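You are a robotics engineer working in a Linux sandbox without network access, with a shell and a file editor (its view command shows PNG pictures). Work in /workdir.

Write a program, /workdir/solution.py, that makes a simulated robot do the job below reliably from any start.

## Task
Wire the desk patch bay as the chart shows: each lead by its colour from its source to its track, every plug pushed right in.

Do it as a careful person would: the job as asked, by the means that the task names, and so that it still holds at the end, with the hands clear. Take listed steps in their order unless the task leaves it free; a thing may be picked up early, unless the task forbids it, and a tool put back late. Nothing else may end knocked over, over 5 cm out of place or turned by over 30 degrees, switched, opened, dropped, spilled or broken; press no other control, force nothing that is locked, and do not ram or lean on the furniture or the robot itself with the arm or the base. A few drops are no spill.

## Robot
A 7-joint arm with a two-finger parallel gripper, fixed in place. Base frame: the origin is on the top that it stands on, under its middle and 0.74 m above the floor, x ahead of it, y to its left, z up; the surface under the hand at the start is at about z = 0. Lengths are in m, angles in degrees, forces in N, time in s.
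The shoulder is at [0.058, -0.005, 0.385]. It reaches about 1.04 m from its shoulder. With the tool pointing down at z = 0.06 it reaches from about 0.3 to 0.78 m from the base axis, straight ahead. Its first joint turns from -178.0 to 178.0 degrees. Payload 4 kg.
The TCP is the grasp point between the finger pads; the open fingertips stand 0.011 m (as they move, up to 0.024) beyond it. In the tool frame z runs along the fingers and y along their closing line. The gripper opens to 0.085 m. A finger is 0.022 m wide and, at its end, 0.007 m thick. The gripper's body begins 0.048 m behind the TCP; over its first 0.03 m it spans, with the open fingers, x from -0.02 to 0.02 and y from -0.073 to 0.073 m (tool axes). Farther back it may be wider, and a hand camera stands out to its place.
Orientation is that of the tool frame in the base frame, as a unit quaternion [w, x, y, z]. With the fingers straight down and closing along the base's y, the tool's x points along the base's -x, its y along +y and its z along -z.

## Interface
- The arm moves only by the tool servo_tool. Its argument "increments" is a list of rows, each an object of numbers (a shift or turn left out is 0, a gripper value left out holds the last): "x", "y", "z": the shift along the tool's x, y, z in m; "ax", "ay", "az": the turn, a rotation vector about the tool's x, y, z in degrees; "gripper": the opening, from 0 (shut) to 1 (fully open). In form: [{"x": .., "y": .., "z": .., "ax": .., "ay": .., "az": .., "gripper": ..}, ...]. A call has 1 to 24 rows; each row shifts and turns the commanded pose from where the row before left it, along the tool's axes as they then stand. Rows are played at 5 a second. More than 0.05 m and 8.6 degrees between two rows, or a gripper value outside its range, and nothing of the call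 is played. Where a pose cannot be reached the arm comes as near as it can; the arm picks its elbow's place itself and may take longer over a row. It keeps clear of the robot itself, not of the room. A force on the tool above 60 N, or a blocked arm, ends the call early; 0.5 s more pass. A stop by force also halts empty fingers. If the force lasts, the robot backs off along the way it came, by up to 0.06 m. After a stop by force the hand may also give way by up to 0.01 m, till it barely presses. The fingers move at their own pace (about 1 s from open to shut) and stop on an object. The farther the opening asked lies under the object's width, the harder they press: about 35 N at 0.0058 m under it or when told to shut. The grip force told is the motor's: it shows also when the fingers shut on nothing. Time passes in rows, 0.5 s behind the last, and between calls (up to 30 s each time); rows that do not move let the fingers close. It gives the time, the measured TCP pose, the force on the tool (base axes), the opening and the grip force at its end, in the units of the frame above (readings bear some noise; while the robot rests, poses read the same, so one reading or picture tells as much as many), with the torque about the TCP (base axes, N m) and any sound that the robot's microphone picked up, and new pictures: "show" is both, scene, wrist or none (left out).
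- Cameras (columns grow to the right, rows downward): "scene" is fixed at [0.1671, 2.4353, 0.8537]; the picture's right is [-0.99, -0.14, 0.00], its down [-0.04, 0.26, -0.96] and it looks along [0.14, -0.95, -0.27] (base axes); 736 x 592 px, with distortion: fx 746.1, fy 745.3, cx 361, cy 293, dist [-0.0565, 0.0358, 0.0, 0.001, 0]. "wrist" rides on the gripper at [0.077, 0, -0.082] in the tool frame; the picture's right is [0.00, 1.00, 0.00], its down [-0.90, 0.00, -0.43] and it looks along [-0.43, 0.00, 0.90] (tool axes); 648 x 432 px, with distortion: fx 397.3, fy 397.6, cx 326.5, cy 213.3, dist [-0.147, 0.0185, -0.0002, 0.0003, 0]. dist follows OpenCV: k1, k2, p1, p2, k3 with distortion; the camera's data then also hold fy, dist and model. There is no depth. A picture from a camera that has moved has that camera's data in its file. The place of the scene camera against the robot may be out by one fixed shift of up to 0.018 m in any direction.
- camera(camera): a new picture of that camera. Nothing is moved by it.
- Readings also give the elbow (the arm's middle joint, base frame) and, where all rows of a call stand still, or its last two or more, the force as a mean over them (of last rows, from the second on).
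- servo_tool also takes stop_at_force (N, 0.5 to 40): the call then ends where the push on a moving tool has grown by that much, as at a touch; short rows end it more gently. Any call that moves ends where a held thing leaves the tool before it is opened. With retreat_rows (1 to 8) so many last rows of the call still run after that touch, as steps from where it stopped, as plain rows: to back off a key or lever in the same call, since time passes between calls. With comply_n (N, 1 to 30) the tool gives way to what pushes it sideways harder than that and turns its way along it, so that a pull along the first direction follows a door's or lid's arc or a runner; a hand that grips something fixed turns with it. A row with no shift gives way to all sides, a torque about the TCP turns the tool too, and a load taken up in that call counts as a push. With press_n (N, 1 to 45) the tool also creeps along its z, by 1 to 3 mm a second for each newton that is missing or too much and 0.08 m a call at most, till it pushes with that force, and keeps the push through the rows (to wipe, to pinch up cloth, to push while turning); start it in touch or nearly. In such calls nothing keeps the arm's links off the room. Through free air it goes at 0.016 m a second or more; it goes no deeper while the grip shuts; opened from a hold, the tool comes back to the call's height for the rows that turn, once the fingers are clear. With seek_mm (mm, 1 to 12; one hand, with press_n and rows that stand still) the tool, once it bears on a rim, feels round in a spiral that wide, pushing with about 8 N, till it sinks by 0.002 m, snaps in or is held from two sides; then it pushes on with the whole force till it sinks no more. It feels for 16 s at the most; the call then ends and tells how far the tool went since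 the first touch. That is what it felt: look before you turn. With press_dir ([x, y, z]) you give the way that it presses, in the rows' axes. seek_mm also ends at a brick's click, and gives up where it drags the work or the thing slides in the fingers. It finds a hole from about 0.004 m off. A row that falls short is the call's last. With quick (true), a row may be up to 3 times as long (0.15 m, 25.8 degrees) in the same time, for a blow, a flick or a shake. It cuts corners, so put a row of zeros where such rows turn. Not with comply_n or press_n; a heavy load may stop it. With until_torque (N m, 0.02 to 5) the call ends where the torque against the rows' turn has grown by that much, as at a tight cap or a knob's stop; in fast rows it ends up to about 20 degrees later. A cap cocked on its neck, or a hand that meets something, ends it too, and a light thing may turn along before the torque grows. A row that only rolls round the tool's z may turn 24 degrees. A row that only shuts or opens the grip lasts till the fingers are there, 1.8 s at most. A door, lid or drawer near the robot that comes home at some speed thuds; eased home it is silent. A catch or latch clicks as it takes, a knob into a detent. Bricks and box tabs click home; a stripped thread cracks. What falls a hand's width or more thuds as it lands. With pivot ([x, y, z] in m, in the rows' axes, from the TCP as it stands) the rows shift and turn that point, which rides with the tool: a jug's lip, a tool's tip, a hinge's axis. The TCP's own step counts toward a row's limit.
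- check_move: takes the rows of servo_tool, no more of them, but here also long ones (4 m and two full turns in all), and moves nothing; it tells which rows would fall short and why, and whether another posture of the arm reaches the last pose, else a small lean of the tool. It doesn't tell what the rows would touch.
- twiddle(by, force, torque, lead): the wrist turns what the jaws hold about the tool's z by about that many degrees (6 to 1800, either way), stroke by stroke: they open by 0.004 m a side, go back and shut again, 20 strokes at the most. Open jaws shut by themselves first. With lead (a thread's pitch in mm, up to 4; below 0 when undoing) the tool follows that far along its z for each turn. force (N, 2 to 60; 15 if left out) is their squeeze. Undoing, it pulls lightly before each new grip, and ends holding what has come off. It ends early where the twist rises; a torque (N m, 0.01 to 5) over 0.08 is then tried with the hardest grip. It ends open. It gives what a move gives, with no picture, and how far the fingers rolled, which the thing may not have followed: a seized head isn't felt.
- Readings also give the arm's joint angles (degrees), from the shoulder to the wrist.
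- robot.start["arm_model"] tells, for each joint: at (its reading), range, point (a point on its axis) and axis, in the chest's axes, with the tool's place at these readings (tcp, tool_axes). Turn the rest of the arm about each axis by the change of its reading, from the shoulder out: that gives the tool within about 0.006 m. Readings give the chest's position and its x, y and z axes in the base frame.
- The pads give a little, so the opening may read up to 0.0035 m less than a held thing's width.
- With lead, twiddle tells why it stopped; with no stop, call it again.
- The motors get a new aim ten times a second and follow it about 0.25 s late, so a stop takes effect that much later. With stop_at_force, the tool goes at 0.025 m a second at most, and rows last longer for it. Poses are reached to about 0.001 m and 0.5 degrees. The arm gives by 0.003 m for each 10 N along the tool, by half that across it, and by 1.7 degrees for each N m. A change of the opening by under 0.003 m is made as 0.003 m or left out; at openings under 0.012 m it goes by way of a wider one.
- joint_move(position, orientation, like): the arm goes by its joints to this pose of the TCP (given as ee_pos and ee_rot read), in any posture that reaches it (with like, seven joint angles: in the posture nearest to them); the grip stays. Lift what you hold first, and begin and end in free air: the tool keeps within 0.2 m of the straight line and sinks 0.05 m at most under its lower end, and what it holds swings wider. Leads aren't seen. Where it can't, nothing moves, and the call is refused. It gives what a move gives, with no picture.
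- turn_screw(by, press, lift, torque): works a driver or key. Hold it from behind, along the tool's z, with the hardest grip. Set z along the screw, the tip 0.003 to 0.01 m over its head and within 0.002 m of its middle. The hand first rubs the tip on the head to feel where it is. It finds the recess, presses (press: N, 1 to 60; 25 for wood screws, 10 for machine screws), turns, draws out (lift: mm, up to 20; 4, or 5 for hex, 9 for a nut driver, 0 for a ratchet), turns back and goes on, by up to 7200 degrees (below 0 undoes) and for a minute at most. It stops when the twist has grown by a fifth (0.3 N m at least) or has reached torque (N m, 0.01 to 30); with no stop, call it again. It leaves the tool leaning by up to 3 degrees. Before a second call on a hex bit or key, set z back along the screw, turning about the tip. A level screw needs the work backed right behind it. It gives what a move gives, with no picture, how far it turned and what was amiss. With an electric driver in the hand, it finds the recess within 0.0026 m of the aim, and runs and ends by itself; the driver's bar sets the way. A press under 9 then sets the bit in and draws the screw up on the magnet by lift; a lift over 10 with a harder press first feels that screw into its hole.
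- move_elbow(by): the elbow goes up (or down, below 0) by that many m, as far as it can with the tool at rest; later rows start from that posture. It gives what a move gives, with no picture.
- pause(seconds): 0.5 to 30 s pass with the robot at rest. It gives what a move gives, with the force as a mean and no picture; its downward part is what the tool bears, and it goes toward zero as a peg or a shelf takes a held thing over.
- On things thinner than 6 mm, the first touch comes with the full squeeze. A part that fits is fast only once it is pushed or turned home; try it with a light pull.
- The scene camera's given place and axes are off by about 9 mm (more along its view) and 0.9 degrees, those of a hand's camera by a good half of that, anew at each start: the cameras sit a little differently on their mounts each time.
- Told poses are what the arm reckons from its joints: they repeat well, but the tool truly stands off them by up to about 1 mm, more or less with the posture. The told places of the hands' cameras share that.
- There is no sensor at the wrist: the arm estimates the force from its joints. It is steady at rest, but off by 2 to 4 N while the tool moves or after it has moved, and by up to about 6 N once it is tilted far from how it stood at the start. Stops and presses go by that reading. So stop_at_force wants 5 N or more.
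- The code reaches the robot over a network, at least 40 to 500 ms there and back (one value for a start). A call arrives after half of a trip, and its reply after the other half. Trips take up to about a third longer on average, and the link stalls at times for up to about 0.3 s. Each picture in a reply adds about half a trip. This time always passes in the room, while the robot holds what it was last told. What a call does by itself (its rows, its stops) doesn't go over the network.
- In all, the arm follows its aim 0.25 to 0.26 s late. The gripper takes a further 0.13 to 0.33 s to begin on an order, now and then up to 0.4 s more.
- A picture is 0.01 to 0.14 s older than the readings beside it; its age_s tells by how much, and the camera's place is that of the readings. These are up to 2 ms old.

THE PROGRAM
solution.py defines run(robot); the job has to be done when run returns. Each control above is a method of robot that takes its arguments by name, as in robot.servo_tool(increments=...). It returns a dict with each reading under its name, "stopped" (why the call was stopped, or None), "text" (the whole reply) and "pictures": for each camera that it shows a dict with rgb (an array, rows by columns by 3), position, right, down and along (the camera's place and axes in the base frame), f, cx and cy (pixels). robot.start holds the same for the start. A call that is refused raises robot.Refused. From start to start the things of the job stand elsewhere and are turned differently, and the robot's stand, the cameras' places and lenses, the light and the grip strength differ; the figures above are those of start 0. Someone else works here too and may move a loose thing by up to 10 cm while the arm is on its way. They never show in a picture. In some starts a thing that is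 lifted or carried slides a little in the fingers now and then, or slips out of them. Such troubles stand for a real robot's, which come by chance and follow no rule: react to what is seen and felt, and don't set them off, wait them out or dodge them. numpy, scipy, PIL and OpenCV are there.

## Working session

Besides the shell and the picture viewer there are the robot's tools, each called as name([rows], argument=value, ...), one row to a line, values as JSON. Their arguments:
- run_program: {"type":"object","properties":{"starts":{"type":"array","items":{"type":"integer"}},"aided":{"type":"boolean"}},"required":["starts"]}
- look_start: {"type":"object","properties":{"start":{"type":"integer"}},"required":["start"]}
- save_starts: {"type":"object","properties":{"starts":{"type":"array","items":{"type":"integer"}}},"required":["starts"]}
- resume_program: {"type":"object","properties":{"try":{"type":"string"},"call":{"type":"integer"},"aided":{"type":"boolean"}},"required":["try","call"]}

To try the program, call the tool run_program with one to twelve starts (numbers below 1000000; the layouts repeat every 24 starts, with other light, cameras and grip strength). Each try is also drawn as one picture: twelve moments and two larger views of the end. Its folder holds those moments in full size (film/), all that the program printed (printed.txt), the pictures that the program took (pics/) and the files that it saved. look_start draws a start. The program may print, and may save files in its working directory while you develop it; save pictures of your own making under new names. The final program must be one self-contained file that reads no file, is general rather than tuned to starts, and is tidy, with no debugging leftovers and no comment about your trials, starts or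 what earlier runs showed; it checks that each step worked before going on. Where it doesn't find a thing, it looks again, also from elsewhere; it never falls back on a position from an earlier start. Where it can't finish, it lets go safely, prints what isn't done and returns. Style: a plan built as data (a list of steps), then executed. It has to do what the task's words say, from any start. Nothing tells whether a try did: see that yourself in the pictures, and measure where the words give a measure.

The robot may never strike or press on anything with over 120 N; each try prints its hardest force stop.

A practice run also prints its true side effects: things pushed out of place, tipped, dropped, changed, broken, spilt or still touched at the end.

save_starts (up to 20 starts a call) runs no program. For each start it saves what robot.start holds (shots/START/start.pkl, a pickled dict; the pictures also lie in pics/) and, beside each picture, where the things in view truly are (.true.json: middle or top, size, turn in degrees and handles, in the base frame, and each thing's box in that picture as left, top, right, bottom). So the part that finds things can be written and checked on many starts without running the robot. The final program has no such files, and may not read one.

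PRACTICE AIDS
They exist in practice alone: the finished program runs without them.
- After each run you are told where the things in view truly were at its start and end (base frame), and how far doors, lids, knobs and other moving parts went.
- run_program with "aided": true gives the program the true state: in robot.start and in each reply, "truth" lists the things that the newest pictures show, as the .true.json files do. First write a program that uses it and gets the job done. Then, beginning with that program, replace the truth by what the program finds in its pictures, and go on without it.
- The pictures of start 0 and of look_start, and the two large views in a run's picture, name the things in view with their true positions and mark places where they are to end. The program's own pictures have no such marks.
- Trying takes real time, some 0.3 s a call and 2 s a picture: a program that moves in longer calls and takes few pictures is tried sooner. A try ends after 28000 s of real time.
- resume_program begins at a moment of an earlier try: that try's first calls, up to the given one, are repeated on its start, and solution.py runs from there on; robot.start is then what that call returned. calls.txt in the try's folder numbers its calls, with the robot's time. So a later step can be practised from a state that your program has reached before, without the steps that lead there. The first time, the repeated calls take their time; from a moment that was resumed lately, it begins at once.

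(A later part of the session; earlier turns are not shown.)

```bash
cd /workdir && sed -n 420,520p src/i_job.py; cat src/g_room.py
```

```text
    def push_home(self, socket):
        """Looks at a standing plug and, while it is not home, pushes it down by its shoulder."""
        arm, mouth, R = self.arm, self.room.pegs[socket][0], self.proud[socket].R
        foot = Pose(mouth - R @ CORNER, R)
        arm.open_to(RELEASE)
        for count, force in enumerate((29, 33, 42, 44, None)):
            proud = stands_proud(self.look(), mouth)
            if proud < 0.001:
                del self.proud[socket]
                return self.let_go()
            if force is None:
                raise Halted("the plug did not go home")
            if count and abs(proud - 2 * CABLE_RADIUS) < 0.0018:
                self.comb(foot)
            above = foot + UP * (SHOULDER + proud + 0.003)
            arm.move([arm.pose + UP * 0.005, above], step=0.01)
            arm.move([above])
            arm.open_to(0.0)
            self.push((0.6 * force, force), arm.force)
            arm.open_to(RELEASE)

    def comb(self, foot):
        """Scrapes the fingertips away from a plug's foot, to draw out a cable from under its collar."""
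        arm, ahead = self.arm, unit(flat(foot.R[:, 2]))
        for way, gap in ((ahead, RELEASE), (-ahead, RELEASE), (ahead / 5, 0.04)):
            arm.open_to(0.017)
            arm.move([foot + (UP * 0.01 - way * 0.004)], step=0.01)
            arm.shift(UP * -0.0095, 0.003, stop_at_force=6)
            arm.shift(way * 0.024, 0.004, stop_at_force=18)
            arm.open_to(gap)
            arm.shift(UP * 0.012)
        arm.open_to(RELEASE)

    def mend(self, colour):
        """Goes back to the plugs of a lead that stand proud, and pushes them home."""
        for socket in self.unseated(colour):
            pose = self.proud[socket] + UP * 0.005
            way_in = [pose + (UP * 0.06 - 0.07 * pose.R[:, 2]), pose + -0.03 * pose.R[:, 2], pose]
            if not any(self.room.travel(way_in[0] + UP * rise, way_in) for rise in (0.0, 0.06, 0.12)):
                raise Halted(f"there is no way to the {colour} plug")
            self.arm.open_to(RELEASE)
            self.arm.move(way_in, step=0.01)
            self.push_home(socket)

    def unseated(self, colour):
        return [socket for socket in self.ends(colour) if socket in self.proud]


# ---------------------------------------------------------------- the plan

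# A step is tried while it is due, until its action returns without a complaint.
Step = namedtuple("Step", "title action due tries", defaults=(lambda: True, 2))


def preparation(job):
    return [Step("find the patch bay", job.find_the_bay),
            Step("read the chart", job.read_the_chart),
            Step("measure the sockets", job.measure_the_bay),
            Step("look over the leads", job.survey_the_table)]


def lead_steps(job, colour):
    def has(count):
        return lambda: job.plugged(colour) == count

    mend = Step(f"push the {colour} plugs home", partial(job.mend, colour), partial(job.unseated, colour))
    return [Step(f"make room for the {colour} lead", partial(job.make_room, colour), has(0)),
            Step(f"put in the first {colour} plug", partial(job.first_end, colour), has(0), 5),
            mend,
            Step(f"put in the second {colour} plug", partial(job.second_end, colour), has(1), 6),
            mend]


def execute(job, plan):
    """Yields what is left undone of the steps of a plan, and why."""
    for step in plan:
        trouble = None
        for _ in range(step.tries):
            try:
                if step.due():
                    step.action()
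                break
            except (Halted, job.arm.robot.Refused) as error:
                trouble = error
                job.put_down()
        else:
            if step.due():
                yield f"{step.title}: {trouble}"


def run(robot):
    job = Job(robot)
    undone = list(itertools.islice(execute(job, preparation(job)), 1))
    if not undone:
        plan = [step for colour in job.order() for step in lead_steps(job, colour)]
        undone = list(execute(job, plan))
        if undone:
            undone = list(execute(job, plan))
    print(*(f"Not done: {text}" for text in undone), sep="\n")

# ---------------------------------------------------------------- free room and routes

PLATE = Box((-0.15, -0.22, 0.065), (0.12, 0.22, 0.1))
DANGLE = 0.33
PEG = np.outer([0.0, 0.009, 0.018, 0.028, 0.038], UP)


class Room:
    """What the hand has to keep clear of: solids, standing plugs, and the cables between them."""

    def __init__(self, arm):
        self.arm = arm
        shoulder = arm.joints.shoulder
        self.solids = {"plate": PLATE,
                       "column": Box(flat(shoulder) - [0.05, 0.05, 0], shoulder + [0.05, 0.05, 0.06])}
        self.pegs, self.cords, self.tethers = {}, {}, {}
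        self.shapes = {}
        self.front = np.zeros(3)
        self.perch = flat(shoulder) + unit(flat(arm.pose.p - shoulder)) * 0.46

    def add_bay(self, bay):
        self.solids.update(bay_solids(bay))
        foot, self.front = flat(self.arm.joints.shoulder), -bay.R[:, 1]
        self.perch = foot + unit(flat(bay.out((-0.1 * np.sign(bay.into(foot)[0]), -0.25, 0.0))) - foot) * 0.46

    def leads(self):
        return [*self.pegs.values(), *self.cords.values(), *self.tethers.values()]

    def shape(self, gap):
        """The hand's boxes, and points on the outlines of its fingers and of the rest."""
        key = round(gap, 3)
        if key not in self.shapes:
            boxes = hand_boxes(key)
            self.shapes[key] = boxes, [np.concatenate([box.edges(0.012) for box in part])
                                       for part in (boxes[:4], boxes[4:])]
        return self.shapes[key]

    def clearance(self, p, R, gap):
        """By pose: the room round the fingers (the table left out), and round the rest of the hand."""
        result = []
        for k, outline in enumerate(self.shape(gap)[1]):
            points = outline @ R.transpose(0, 2, 1) + p[:, None]
            least = points[..., 2].min(1) if k else np.full(len(p), 1.0)
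            for solid in self.solids.values():
                least = np.minimum(least, solid.distance(points).min(1))
            result.append(least)
        if "chart" in self.solids:
            joints = self.arm.joints
            wrist = p - joints.hand * R[:, :, 2]
            forearm = wrist + np.multiply.outer((0.0, 0.08, 0.16), unit(joints.shoulder + UP * 0.2 - wrist))
            result[1] = np.minimum(result[1], self.solids["chart"].distance(forearm).min(0) - 0.065)
        return result

    def distances(self, p, R, gap, things):
        """By pose and by point of these things: its distance from the hand."""
        points = np.concatenate([[UP * 9.0], *things])
        local = (points - p[:, None]) @ R
        return np.min([box.distance(local) for box in self.shape(gap)[0]], 0)

    def brush(self, p, R, gap):
        """By pose: how much the hand is in the way of the cables."""
        return np.sqrt(ramp(self.distances(p, R, gap, self.cords.values()), 0.015, -0.01).sum(1) + 1) - 1

    def passable(self, path, gap, hang):
        """Whether a path is within easy reach and free."""
        p, R = stacked(along_path(path, 0.025, 8))
        ease = self.arm.joints.ease(p, R)
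        return ease.min() >= min(0.0, ease[0] - 2, ease[-1] - 2) and self.free(p, R, gap, hang)

    def free(self, p, R, gap, hang):
        """Whether the hand, and what hangs so far below it, keep their distance at these poses."""
        rooms = [(np.minimum(np.minimum(*self.clearance(p, R, gap)), p[:, 2] - PAD_END), 0.025),
                 (self.distances(p, R, gap, self.leads()).min(1), 0.035)]
        if hang:
            below = p[:, None] - UP * np.linspace(0.05, hang - 0.03, 10)[:, None]
            near = cKDTree(np.concatenate([[UP * 9.0], *self.leads()])).query(below)[0]
            rooms += [(near.min(1), 0.09), (self.solids["bay"].distance(below).min(1), 0.06),
                      (self.solids["column"].distance(below).min(1), 0.09)]
        return all(room.min() >= min(margin, room[0] - 0.004, room[-1] - 0.004) for room, margin in rooms)

    def eased(self, path):
        """The path with the hand leaning in or out where the arm would not reach it well."""
        joints, leans = self.arm.joints, np.arange(-40, 41, 10)
        options = [Pose(pose.p, turn(np.cross(UP, pose.p - joints.shoulder), lean) @ pose.R)
                   for pose in path for lean in leans]
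        cost = joints.strain(*stacked(options)).reshape(len(path), -1) + np.abs(leans) / 20
        return [options[k * len(leans) + best] for k, best in enumerate(cost.argmin(1))]

    def raised(self, pose, height, hang=0.0):
        """The pose lifted to a height, and drawn in or out to where the arm reaches it well.

        With a dangling lead the hand also comes upright, as far as the wrist allows.
        """
        joints = self.arm.joints
        pose = pose + UP * max(height - pose.p[2], 0.0)
        if hang:
            down = unit(unit(flat(pose.p - joints.shoulder)) * 0.55 * ramp(height, 0.42, 0.6) - UP)
            pose = Pose(pose.p, turn(np.cross(pose.R[:, 2], down), between(pose.R[:, 2], down)) @ pose.R)
        wrist = pose.p - joints.hand * pose.R[:, 2] - joints.shoulder
        near, far = (np.sqrt(max(r ** 2 - wrist[2] ** 2, 0.03)) for r in (0.36, 0.69))
        near = max(near, 0.1 + np.sqrt(max(joints.lower ** 2 - (joints.upper - wrist[2]) ** 2, 0.0)))
        out = np.linalg.norm(wrist[:2])
        pose = pose + unit(flat(wrist)) * (np.clip(out, near, far) - out)
        return pose if joints.ease(*stacked([pose]))[0] > 2 else self.eased([pose])[0]

    def arc(self, start, goal, long_way):
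        """Poses from start to goal that carry the wrist round the robot and turn the hand evenly."""
        joints = self.arm.joints

        def parts(pose):
            wrist = pose.p - joints.hand * pose.R[:, 2] - joints.shoulder
            R = turn(UP, -bearing(wrist)) @ pose.R
            tilt = unit(np.cross(-UP, R[:, 2])) * between(-UP, R[:, 2])
            yaw = bearing(Rotation.from_rotvec(-tilt, degrees=True).apply(R[:, 0]))
            return np.array([bearing(wrist), yaw, *tilt, np.linalg.norm(wrist[:2]), wrist[2]])

        first = parts(start)
        change = parts(goal) - first
        change[:2] = wrap(change[:2])
        change[1] -= 360 * np.sign(change[1]) * long_way
        count = max(int(np.abs(change[:5]).max() // 30) + 1, 4)
        poses = []
        for v in first + np.arange(1, count + 1)[:, None] / count * change:
            R = (turn(UP, v[0]) @ Rotation.from_rotvec(v[2:5], degrees=True).as_matrix()
                 @ axes(-UP, heading(v[1])))
            wrist = joints.shoulder + heading(v[0]) * v[5] + UP * v[6]
            poses.append(Pose(wrist + joints.hand * R[:, 2], R))
        return poses

    def routes(self, start, goal, gap, hang):
        """Yields free paths from start to goal, the lowest and most direct first."""
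        shapes = [(height, 0.0, 0.0) for height in (0.0, 0.16, 0.3, 0.42)]
        if hang:
            shapes = [(hang + extra, bow, hang) for extra in (0.04, 0.11, 0.18) for bow in (0.0, 0.08, 0.16)]
            shapes += [(hang + extra, 0.08, 0.0) for extra in (0.18, 0.11, 0.04)]
        for (height, bow, below), long_way in itertools.product(shapes, (False, True)):
            a, b = (self.raised(q, height, hang) if height else q for q in (start, goal))
            arc = self.arc(a, b, long_way)
            arc = [pose + self.front * bow * np.sin(np.pi * (k + 1) / len(arc)) for k, pose in enumerate(arc)]
            if self.passable([start, a, *arc, goal], gap, below):
                yield long_way, [a, *arc, goal]

    def best_routes(self, start, goal, gap, hang):
        """Yields a few of the routes, those that turn the hand the long way round last."""
        later, count = [], 0
        for long_way, route in self.routes(start, goal, gap, hang):
            count += not long_way
            if long_way:
                later.append(route)
            elif count <= 3:
                yield route
            if count >= 3 and len(later) >= 3:
                break
        yield from later[:3]

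    def drive(self, goal, then, hang):
        """Goes to goal without a change of posture, if the poses in then can follow."""
        arm = self.arm
        for _ in range(2):
            route = next((route for route in self.best_routes(arm.pose, goal, arm.gap, hang)
                          if arm.can_follow([*route, *then])), None)
            if route is None:
                break
            if arm.follow(route, step=0.025 if hang else 0.045):
                return True
        return False

    def perched(self, pose):
        """The pose in free air where the arm may swing to another posture, turned like this one."""
        turned = bearing(self.perch - self.arm.joints.shoulder) - bearing(pose.p - self.arm.joints.shoulder)
        return Pose(self.perch + UP * 0.45, axes(-UP, heading(bearing(pose.R[:, 1]) + 90 + turned)))

    def travel(self, goal, then=(), hang=0.0):
        """Goes to goal in a posture from which the poses in then can be followed.

        hang is the length of what dangles from the hand.
        """
        if self.drive(goal, then, hang):
            return True
        perch = self.perched(goal)
        postures = (posture for route in self.best_routes(perch, goal, self.arm.gap, hang)
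                    for posture in self.arm.joints.postures([perch, *route, *then]))
        return any(self.swing(posture, hang) and self.drive(goal, then, hang)
                   for posture in itertools.islice(postures, 3))

    def swing(self, posture, hang):
        """Lifts the hand and goes by the joints to a posture, if the way there is free."""
        arm, joints = self.arm, self.arm.joints
        if arm.pose.p[2] < 0.4:
            arm.follow([arm.pose + UP * 0.06 * (arm.pose.p[2] < 0.25), self.raised(arm.pose, 0.45, hang)], step=0.03)
        wrist_last = np.append(posture[:4], arm.angles[4:])
        for stops in ([posture], [wrist_last, posture]):
            legs = zip([arm.angles, *stops], stops)
            p, R = stacked([joints.chain(q)[0] for a, b in legs for q in joints.line(a, b, 5)])
            if p[:, 2].min() > min(p[0, 2] - 0.03, 0.36 if hang else 0.2) and self.free(p, R, arm.gap, 0.0):
                return all(arm.swing(stop) for stop in stops)
        return False

    def onward(self, grip, path):
        """The poses from a grip to the end of a path, with a dangling lead and in one posture."""
        for route in self.best_routes(grip.lifted, path[0], 2 * grip.radius, DANGLE):
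            poses = [grip.lifted, *route, *path[1:]]
            if self.arm.joints.manage([grip.before, grip.pose, *poses]):
                return poses
        return None

    def viewpoints(self, target, distances, elevations):
        """Free and reachable tool poses that see target above the fingers, the nearest first."""
        arm = self.arm
        poses = []
        for distance, elevation, side, roll in itertools.product(
                distances, np.radians(elevations), np.arange(0.0, 360.0, 30.0), np.arange(0.0, 360.0, 45.0)):
            way = heading(side) * np.cos(elevation) + UP * np.sin(elevation)
            eye, up = target + way * distance, turn(way, roll) @ -unit(heading(side) - way * (way @ heading(side)))
            if not any(solid.hides(eye, target + way * 0.02) for solid in self.solids.values()):
                poses.append(arm.aimed(eye, target - up * distance * 0.15, up))
        if not poses:
            return []
        p, R = stacked(poses)
        strain = arm.joints.strain(p, R, arm.angles[5] < 0)
        keep = np.flatnonzero((strain < 3) & (p[:, 2] > 0.08) & (R[:, 2, 2] < -0.4))
        cost = (strain + np.linalg.norm(p - arm.pose.p, axis=1) / 0.5
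                + [pose.angle_to(arm.pose) / 120 for pose in poses])
        keep = keep[np.argsort(cost[keep])][:250]
        if len(keep):
            room = np.minimum(np.minimum(*self.clearance(p[keep], R[keep], arm.gap)),
                              self.distances(p[keep], R[keep], arm.gap, self.leads()).min(1))
            keep = keep[room > 0.04]
        return [poses[k] for k in keep]
```

```bash
cd /workdir && cat src/h_plan.py
```

```text
# ---------------------------------------------------------------- grips and carries

OPEN = 0.028
RELEASE = 0.024
HOVER = 0.012
# By the row of a lead's first socket: the sense in which its cable has to curl to end as an
# upright arch, and how far out and how askew the other plug then comes to lie.
CURL = {TRACK: 1, SOURCE: -1}
REST = {TRACK: (0.235, -18.0), SOURCE: (0.215, 25.0)}
LEAN = 45.0
PLUG_ANGLES = (30, 35, 40, 45, 50, 55)


def plug_bite(height):
    """How far the pads reach past a plug's axis: to the ground if that is near."""
    return max(height - 0.0006, 0.0057) if height < 0.014 else 0.008


class Grip:
    """A tool pose that pinches a plug or a piece of cable, and what it costs."""

    def __init__(self, plug, side, angle, bite, flip=False, reach=0.0):
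        """The hand comes from `side`, at `angle` to the plug, and reaches `bite` past its axis.

        A piece of cable is given as a plug too, with how far along the cable it is as `reach`.
        """
        sin, cos = np.sin(np.radians(angle)), np.cos(np.radians(angle))
        R = axes(plug.way * cos - side * sin, plug.way * sin + side * cos)
        corner = np.array([-PAD_HALF * np.sign(cos), 0.0, PAD_END])
        p = plug.at(-0.005 * np.sign(cos)) - side * bite - R @ corner
        self.pose = Pose(p, R * [-1, -1, 1] if flip else R)
        self.plug, self.side, self.angle, self.bite, self.flip = plug, side, angle, bite, flip
        self.held = plug.moved(self.pose.inverse())
        self.reach, self.radius = reach, CABLE_RADIUS if reach else PLUG_RADIUS
        self.cost, self.to_plugs = 0.0, None

    @property
    def before(self):
        return self.pose + (self.side * 0.04 - self.pose.R[:, 2] * 0.03)

    @property
    def lifted(self):
        return self.pose + UP * 0.06

    @property
    def drop_height(self):
        """How high the held thing's middle is let go, with all of it just over the table."""
        return max(self.radius, self.bite) + 0.003 + TIP * abs(self.plug.way[2])

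    def fitted(self, plug):
        """The same grip for a corrected plug."""
        side = UP if plug.middle[2] < 0.014 else self.side
        side = unit(side - plug.way * (side @ plug.way))
        bite = plug_bite(plug.middle[2]) if plug.middle[2] < 0.02 else self.bite
        return Grip(plug, side, self.angle, bite, self.flip)


def held_at(angle):
    """A plug in the tool's frame, as a grip at this angle takes it off the table."""
    return Grip(Plug(UP, heading(0.0)), UP, angle, plug_bite(PLUG_RADIUS)).held


def upright(held, facing, tip, lean=0.0, toward=None):
    """The tool's pose that holds a plug straight down, the fingers leaning toward `facing`.

    With lean, the plug's boot is tipped that way or `toward`, so that the cable hangs on that side.
    """
    R = (turn(np.cross(UP, facing if toward is None else toward), lean) @ axes(-UP, -facing)
         @ axes(held.way, np.array([1.0, 0.0, -1.0])).T)
    return Pose(tip - R @ held.at(TIP), R)


def wrapping(facing, way):
    """The cost of a cable that leaves the hand this way: behind the fingers it winds round them."""
    return (np.maximum(between(facing, way) - 60, 0) / 30) ** 2


class Planner:
    """Chooses grips and paths.

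    Its directions are in degrees round the bay: 0 is the end where the robot stands, 90 the back.
    """

    CELL = 0.005
    REST_WAYS = {TRACK: (245, 235, 255, 265, 275), SOURCE: (278, 268, 288, 258)}

    def __init__(self, room, sight):
        self.room, self.sight = room, sight
        self.joints, self.bay = room.arm.joints, sight.bay
        self.side = np.sign(self.bay.into(self.joints.shoulder)[0])
        self.known, self.shunned, self.tried_rests = {}, [], []
        self.taken = None

    def way(self, degrees):
        return (heading(degrees) * [self.side, 1, 1]) @ self.bay.R.T

    def spot(self, x, y):
        """The place on the table that is x toward the robot's end and y toward the back."""
        return flat(self.bay.p) + np.multiply.outer(x, self.way(0.0)) + np.multiply.outer(y, self.way(90.0))

    def mouth(self, socket):
        return self.bay.out(SOCKETS[socket])

    def nearness(self, socket):
        return self.side * socket[1], socket[0] == TRACK

    def curls_well(self, strand, socket):
        """Whether a plug's cable curls in the right sense for a first socket."""
        bearings = bearing(np.array([piece.way for piece in strand[6:] if piece.score > 0.5]).reshape(-1, 3))
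        return CURL[socket[0]] * self.side * wrap(np.diff(bearings)).sum() < -60

    def map_table(self, views, but):
        ticks = np.arange(-0.75, 0.75, self.CELL)
        self.taken = ~self.sight.bare(views, level_grid(self.bay, ticks, ticks, 0.002 - BAY_HEIGHT), but)
        self.known.clear()

    def clutter(self, points):
        """Whether anything but bare table is under these points."""
        cells = np.clip(np.rint((self.bay.into(points) + 0.75) / self.CELL), 0, len(self.taken) - 1)
        return self.taken[cells[..., 1].astype(int), cells[..., 0].astype(int)] | (
            PLATE.distance(flat(points) + UP * 0.08) < 0.03)

    def strip(self, start, way, length, width):
        """The share of a strip of the table that is not bare."""
        return self.clutter(level_grid(Pose(start, axes(UP, way)), np.arange(0.0, length, 0.007),
                                       np.arange(-width / 2, width / 2, 0.007))).mean()

    def crowding(self, p, R, gap, margin, but=None):
        """By pose: a cost for what is near the hand, and 100 or more for what is in its way."""
        room = self.room
        fingers, body = room.clearance(p, R, gap)
        pegs = room.distances(p, R, gap, [v for k, v in room.pegs.items() if k != but]).min(1) - PLUG_RADIUS
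        return (100.0 * ((fingers < margin) | (body < 0.008) | (pegs < 0.003))
                + ramp(body, 0.03, 0.008) + ramp(pegs, 0.012, 0.003) + room.brush(p, R, gap))

    def priced(self, grips, gap, views):
        """The grips that can be taken, the cheapest first."""
        if not grips:
            return []
        p, R = stacked([grip.pose for grip in grips])
        before = stacked([grip.before for grip in grips])[0]
        cost = np.maximum(self.joints.strain(p, R), self.joints.strain(before, R)) + [g.cost for g in grips]
        keep = np.argsort(cost)[:min(np.sum(cost < 100), 400)]
        if not len(keep):
            return []
        grips, p, R, before, cost = [grips[k] for k in keep], p[keep], R[keep], before[keep], cost[keep]
        cost += self.crowding(p, R, gap, 0.0003) + self.crowding(before, R, gap, 0.003) / 2
        ends = np.array(list(itertools.product((-PAD_HALF, 0.0, PAD_HALF), (-0.007, 0.0, 0.007), (-1, 1))))
        ends = np.column_stack([ends[:, 0], ends[:, 2] * (gap / 2 + 0.004 + ends[:, 1]), np.full(18, PAD_END)])
        ends = ends @ R.transpose(0, 2, 1) + p[:, None]
        cost += 100.0 * (ends[..., 2].min(1) < -0.0015)
        if views:
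            low = ends[..., 2] < 0.012
            cost += 3 * np.sum(~self.sight.bare(views, flat(ends) + UP * 0.002) & low, 1) / (low.sum(1) + 0.1)
        tethers = self.room.distances(p, R, gap, self.room.tethers.values())
        cost += np.sqrt(ramp(tethers, 0.004, -0.006).sum(1) + 1) - 1
        for pose in self.shunned:
            cost += 3.0 * ((np.linalg.norm(p - pose.p, axis=1) < 0.02) & (R[:, :, 2] @ pose.R[:, 2] > 0.9))
        for grip, value in zip(grips, cost):
            grip.cost = value
        return sorted((grip for grip in grips if grip.cost < 50), key=lambda grip: grip.cost)

    def around(self, plug, angles, flips, reach=0.0):
        """Yields grips from above on a plug, or on a piece of cable so far along it."""
        height = plug.middle[2] - self.sight.ground(plug.middle)
        bite = min(height + 0.001, 0.012) if reach else plug_bite(height)
        rolls = (0,) if height < 0.014 else range(-180, 180, 20)
        skews = range(-36, 37, 18) if reach and height < 0.014 else (0,)
        for roll, skew, angle, flip in itertools.product(rolls, skews, angles, flips):
            part = Plug(plug.middle, turn(UP, skew) @ plug.way)
            grip = Grip(part, turn(part.way, roll) @ axes(part.way, UP + 1e-3)[:, 0], angle, bite, flip, reach)
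            grip.cost = (skew / 36) ** 2 + 0.7 * flip * (angle > 90)
            if grip.pose.R[2, 2] < -0.3:
                yield grip

    def plug_grips(self, plug, views):
        return self.priced(list(self.around(plug, PLUG_ANGLES, (False,))), OPEN, views)

    def any_grips(self, plugs, strands, views, tethered=False):
        """Grips that are good enough to move a lead: on a plug from any side, or on the cable.

        A tethered lead is best taken near its loose plug, and a loose lead at its middle.
        """
        angles, flips = range(30, 151, 15), (False, True)
        on_plugs = [grip for plug in plugs for grip in self.around(plug, angles, flips)]
        on_cable, count = [], 15 if tethered else 17
        for piece, reach in itertools.chain(*(zip(strand[2:count:2], ALONG_CABLE[2::2]) for strand in strands)):
            for grip in self.around(piece, angles, flips, reach) if piece.score > 1.5 else ():
                grip.cost += 1.5 + abs(grip.angle - 90) / 35 + 15 * abs(reach - (0.05 if tethered else 0.18))
                grip.to_plugs = flat(np.mean([plug.middle for plug in plugs], 0) - piece.middle)
                on_cable.append(grip)
        grips = self.priced(on_plugs, OPEN, views) + self.priced(on_cable, OPEN, views)
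        return sorted(grips, key=lambda grip: grip.cost)

    def entries(self, socket, held):
        """By direction that the fingers face: the cost of holding a plug over a socket."""
        facings = np.arange(0, 360, 5)
        p, R = stacked([upright(held, facing, self.mouth(socket)) for facing in self.way(facings)])
        cost = np.maximum(self.joints.strain(p - UP * SHAFT, R), self.joints.strain(p + UP * 0.06, R))
        cost += self.crowding(p - UP * SHAFT, R, RELEASE, 0.001, socket)
        cost += np.mean([self.crowding(p + UP * rise, R, RELEASE, 0.001, socket) for rise in (0.0, 0.04)], 0)
        return dict(zip(facings.tolist(), cost))

    def recalled(self, work, *details):
        """The result of some work, kept until the room changes."""
        if (work, details) not in self.known:
            self.known[work, details] = work(*details)
        return self.known[work, details]

    def usual_entries(self, socket, angle):
        return self.entries(socket, held_at(angle))

    def carry_cost(self, held, path):
        """The cost of what is near the hand and its plug on a path, and of the arm's strain."""
        p, R = stacked(along_path(path, 0.03, 15))
        plug = held.at(np.linspace(0.0, TIP, 4)) @ R.transpose(0, 2, 1) + p[:, None]
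        near = cKDTree(np.concatenate([[UP * 9.0], *self.room.cords.values()])).query(plug)[0].min(1)
        return (self.crowding(p, R, 2 * PLUG_RADIUS, 0.003).max() + self.joints.strain(p, R).max()
                + ramp(near, 0.02, 0.005).sum() / 2)

    # ---- a lead's first plug

    def rest(self, socket, degrees, reach=0.0):
        """A lead's second plug as it waits on the table, in this direction from the first.

        With reach, it is the piece of its cable that is so far along.
        """
        out, skew = REST[socket[0]]
        rise = 0.45 * max(reach - 0.03, 0.0)
        return Plug(flat(self.mouth(socket)) + self.way(degrees) * (out - 0.65 * reach) + UP * (PLUG_RADIUS + rise),
                    self.way(degrees + skew * (1 - 4 * reach)) - UP * min(10 * rise, 0.3))

    def patch(self, socket, degrees):
        """Points on the table that should be bare for a plug to wait there."""
        rest = self.rest(socket, degrees)
        return level_grid(Pose(flat(rest.middle), axes(UP, rest.way)), np.arange(-0.05, 0.07, 0.004),
                          np.arange(-0.044, 0.045, 0.004), CABLE_RADIUS)

    def second_cost(self, ends, degrees):
        plans = self.to_second(self.rest(ends[0], degrees), (), ends, 1)
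        return min([plan[0] for plan in plans] + [35.0])

    def rest_costs(self, ends):
        """By direction of a rest: the cost of going on from there, where the plug may lie a little off."""
        ways = self.REST_WAYS[ends[0][0]]
        return {degrees: ((degrees - ways[0]) / 25) ** 2 + np.dot(
            [self.recalled(self.second_cost, ends, degrees + off) for off in (-10, 0, 10)], (0.25, 0.5, 0.25))
            for degrees in ways}

    def first_choices(self, ends, entries):
        """(cost, direction of the rest, direction that the fingers face) for a lead's first plug."""
        rests, ahead = self.rest_costs(ends), 17.5 - 7.5 * CURL[ends[0][0]]
        return [min(((later - min(rests.values())) / 2 + cost + (wrap(facing + ahead - degrees) / 35) ** 2,
                     degrees, facing) for facing, cost in entries.items()) for degrees, later in rests.items()]

    def laying(self, held, socket, degrees, facing):
        """(cost, path) that draw the dangling plug along the table to its rest, and end over the socket."""
        mouth, curl = self.mouth(socket), CURL[socket[0]]
        degrees += 4.0 + 18.0 * curl
        for start, rise in itertools.product((0, 1, 2), (0.0, 0.035)):
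            first = degrees + curl * (90 + 10 * curl - 25 * start)
            toward = degrees + curl * (135 + 10 * curl - 8 * start)
            out = self.way(degrees) * (0.3 - 0.01 * curl) - self.way(toward - 73 * curl) * 0.083
            # Each stop: the shares of the way in and of the hand's turn, the height and the lean.
            stops = ((-0.25, 0.0, 0.32, LEAN), (-0.25, 0.0, 0.27, LEAN), (0.0, 0.0, 0.09, LEAN),
                     (0.45, 0.4, 0.075 + rise, 40), (0.9, 1.0, 0.06 + rise, 24))
            path = [upright(held, self.way(first + (facing - first) * turned), flat(mouth) + out * (1 - part) + UP * z,
                            lean, self.way(toward + (facing - toward) * turned)) for part, turned, z, lean in stops]
            yield (0.4 * start + 20 * rise,
                   self.room.eased(path[:3]) + path[3:] + [upright(held, self.way(facing), mouth + UP * HOVER)])

    def to_first(self, ends, angle, held=None):
        """(cost, rest, facing, path) for a lead's first plug, the cheapest first."""
        socket, plans = ends[0], []
        entries = self.entries(socket, held) if held else self.recalled(self.usual_entries, socket, angle)
        held = held or held_at(angle)
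        for cost, degrees, facing in self.first_choices(ends, entries):
            cost += 30 * self.clutter(self.patch(socket, degrees)).mean()
            for extra, path in self.laying(held, socket, degrees, facing):
                plans.append((cost + extra + self.carry_cost(held, path[:-1]), self.rest(socket, degrees),
                              self.way(facing), path))
        plans.sort(key=lambda plan: plan[0])
        return list(itertools.islice((plan for plan in plans if plan[0] < 50 and self.joints.manage(plan[3])), 3))

    # ---- a lead's second plug

    def descent(self, held, mouth, facing, top, aside, lean):
        """From the carrying height down beside a socket, and in from the side as the plug comes upright."""
        beside = mouth - facing * aside
        return [*self.room.eased([upright(held, facing, flat(beside) + UP * top, lean),
                                  upright(held, facing, flat(beside) + UP * min(top - 0.02, 0.12), lean / 3)]),
                upright(held, facing, beside + UP * (HOVER + 0.008), aside * 200),
                upright(held, facing, mouth + UP * HOVER)]

    def orbits(self, start, goal, anchor, height, tilted, reach=0.0):
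        """(cost, path) that take a tethered plug round its anchor toward goal, the hand upright or tilted.

        The cost is that of the twist that this puts into the cable.
        """
        anchor = flat(self.mouth(anchor))
        first, last = flat(start.p) - anchor, flat(goal.p) - anchor
        yaw = bearing(start.R[:, 1]) + 90
        turned = wrap(bearing(goal.R[:, 1]) + 90 - bearing(last) - yaw + bearing(first))
        height = min(height, 0.32 - reach)
        widest = min(np.interp(height, (0.14, 0.26), (0.2, 0.12)), np.sqrt((0.28 - reach) ** 2 - (height - 0.09) ** 2))
        radii = (min(np.linalg.norm(first), widest), widest * 0.8, min(np.linalg.norm(last), widest))
        swing = wrap(bearing(last) - bearing(first))
        for swing in [swing] + [swing - 360 * np.sign(swing)] * bool(abs(swing) > 120):
            path = []
            for t in np.arange(6) / 6:
                place = anchor + heading(bearing(first) + swing * t) * np.interp(t, (0, 0.4, 1), radii)
                down = unit(start.R[:, 2] * (1 - t) + goal.R[:, 2] * t) if tilted else -UP
                path.append(Pose(place + UP * max(height - 0.04 * (t == 0), start.p[2]),
                                 turn(np.cross(down, UP), between(down, -UP))
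                                 @ axes(-UP, heading(yaw + (swing + turned) * t))))
            yield (((turned - swing) / 120) ** 2 + 0.5 * tilted,
                   [start + (UP * 0.04 - unit(first) * 0.01), *self.room.eased(path)])

    def crossings(self, grip, ends, facing):
        """Yields (cost, path) that take a tethered plug over the cables to its socket, the best first."""
        for tilted in (False, True):
            options = []
            for top, aside in itertools.product((0.1, 0.135, 0.17, 0.205), (0.04, 0.01)):
                lean = max(grip.angle - 35, 10) if tilted else LEAN
                descent = self.descent(grip.held, self.mouth(ends[1]), facing, top, aside, lean)
                for cost, path in self.orbits(grip.pose, descent[0], ends[0], top + 0.045, tilted):
                    cost += self.carry_cost(grip.held, path + descent[:3]) + 8 * top - 20 * aside
                    options.append((cost, path + descent))
            yield from (option for option in sorted(options, key=lambda option: option[0])[:3] if option[0] < 50)

    def to_second(self, plug, views, ends, count=5):
        """(cost, grip, facing, path) for a lead's second plug, the cheapest first."""
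        first, second = ends
        home = self.mouth(first) - self.mouth(second)
        inward = self.way(90.0 if second[0] == TRACK else 270.0)
        pairs = []
        for grip in self.plug_grips(plug, views):
            entries = [(cost + wrapping(self.way(degrees), home) + between(self.way(degrees), inward) / 45, degrees)
                       for degrees, cost in self.recalled(self.usual_entries, second, grip.angle).items()]
            grip.cost += wrapping(np.cross(UP, grip.pose.R[:, 1]), flat(plug.middle - self.mouth(first)))
            pairs += [(grip.cost + cost + abs(grip.angle - 40) / 30, grip, self.way(degrees))
                      for cost, degrees in sorted(entries)[:7:3] if cost < 30]
        plans = []
        for cost, grip, facing in sorted(pairs, key=lambda pair: pair[0])[:4 + 4 * count]:
            for extra, path in self.crossings(grip, ends, facing):
                if self.joints.manage([grip.before, grip.pose, *path]):
                    plans.append((cost + extra, grip, facing, path))
                    break
            if len(plans) == count:
                break
        return sorted(plans, key=lambda plan: plan[0])

    def returns(self, start, grip, ends):
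        """Paths that lay a tethered plug at a rest, the cheapest first."""
        anchor, options, rests = ends[0], [], self.rest_costs(ends)
        for degrees, there in rests.items():
            rest = self.rest(anchor, degrees, grip.reach)
            laid = Grip(rest, axes(rest.way, UP)[:, 0], grip.angle, 0.0, grip.flip).pose + UP * 0.002
            above = laid + (UP * 0.05 - flat(rest.way) * 0.02)
            there += 5 * sum(np.linalg.norm(laid.p - place) < 0.03 for place in self.tried_rests) - min(rests.values())
            for height, tilted in itertools.product((0.12, 0.17, 0.23), (False, True)):
                for cost, path in self.orbits(start, laid, anchor, height, tilted, grip.reach):
                    path += [above, laid]
                    options.append((there + cost / 3 + self.carry_cost(grip.held, path) + 4 * height, path))
        return [path for cost, path in sorted(options, key=lambda option: option[0]) if cost < 70]

    # ---- a whole lead

    def lanes(self, grip, aside=False):
        """Paths that set a gripped lead down as it lay, where a plug is then easily taken.

        With aside, it has to be off the part of the table where second plugs wait.
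        """
        ahead, span = (grip.to_plugs, np.linalg.norm(grip.to_plugs)) if grip.reach else (grip.plug.way, 0.0)
        ends = self.spot(*np.meshgrid(np.arange(-0.48, 0.49, 0.04), np.arange(-0.32, 0.17, 0.03))).reshape(-1, 3)
        ends = ends[~self.clutter(ends[:, None] + 0.05 * heading(np.arange(0.0, 360.0, 30.0))).any(1)]
        front = Box((-0.21, -0.33, -0.1), (0.16, -0.1, 0.1), Pose(self.spot(0, 0), self.bay.R * [self.side, 1, 1]))
        lanes = []
        for way in self.way(np.arange(0.0, 360.0, 15.0)):
            spin = turn(UP, bearing(way) - bearing(ahead))
            laid = Pose(spin @ (grip.pose.p - grip.plug.middle) + UP * grip.drop_height - way * span,
                        spin @ grip.pose.R)
            down = [laid + (way * max(span, 0.13) + UP * z) for z in (0.35, 0.3 - span / 2)] + [laid]
            later = [Grip(Plug(UP * PLUG_RADIUS, turn(UP, skew) @ way), UP, 40, 0.0057) for skew in (-20, 20)]
            poses = down + [grip.pose for grip in later] + [grip.before for grip in later]
            strain = np.max([self.joints.strain(ends + q.p, np.tile(q.R, (len(ends), 1, 1))) for q in poses], 0)
            for end, cost in zip(ends[strain < 4], strain[strain < 4]):
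                cost += 30 * self.strip(end + way * 0.07, -way, 0.27, 0.13) + between(way, self.way(210.0)) / 60
                cost += np.linalg.norm(end - self.spot(-0.1, -0.23)) / 0.2
                cost += aside * 60 * ramp(front.distance(end - np.outer((-0.05, 0.06, 0.17), way)), 0.04, -0.06).mean()
                lanes.append((cost, [pose + end for pose in poses]))
        lanes = [(cost + self.crowding(*stacked(poses), OPEN, 0.0003).max(), poses[:3])
                 for cost, poses in sorted(lanes, key=lambda lane: lane[0])[:150]]
        return [path for cost, path in sorted(lanes, key=lambda lane: lane[0]) if cost < 50]
```

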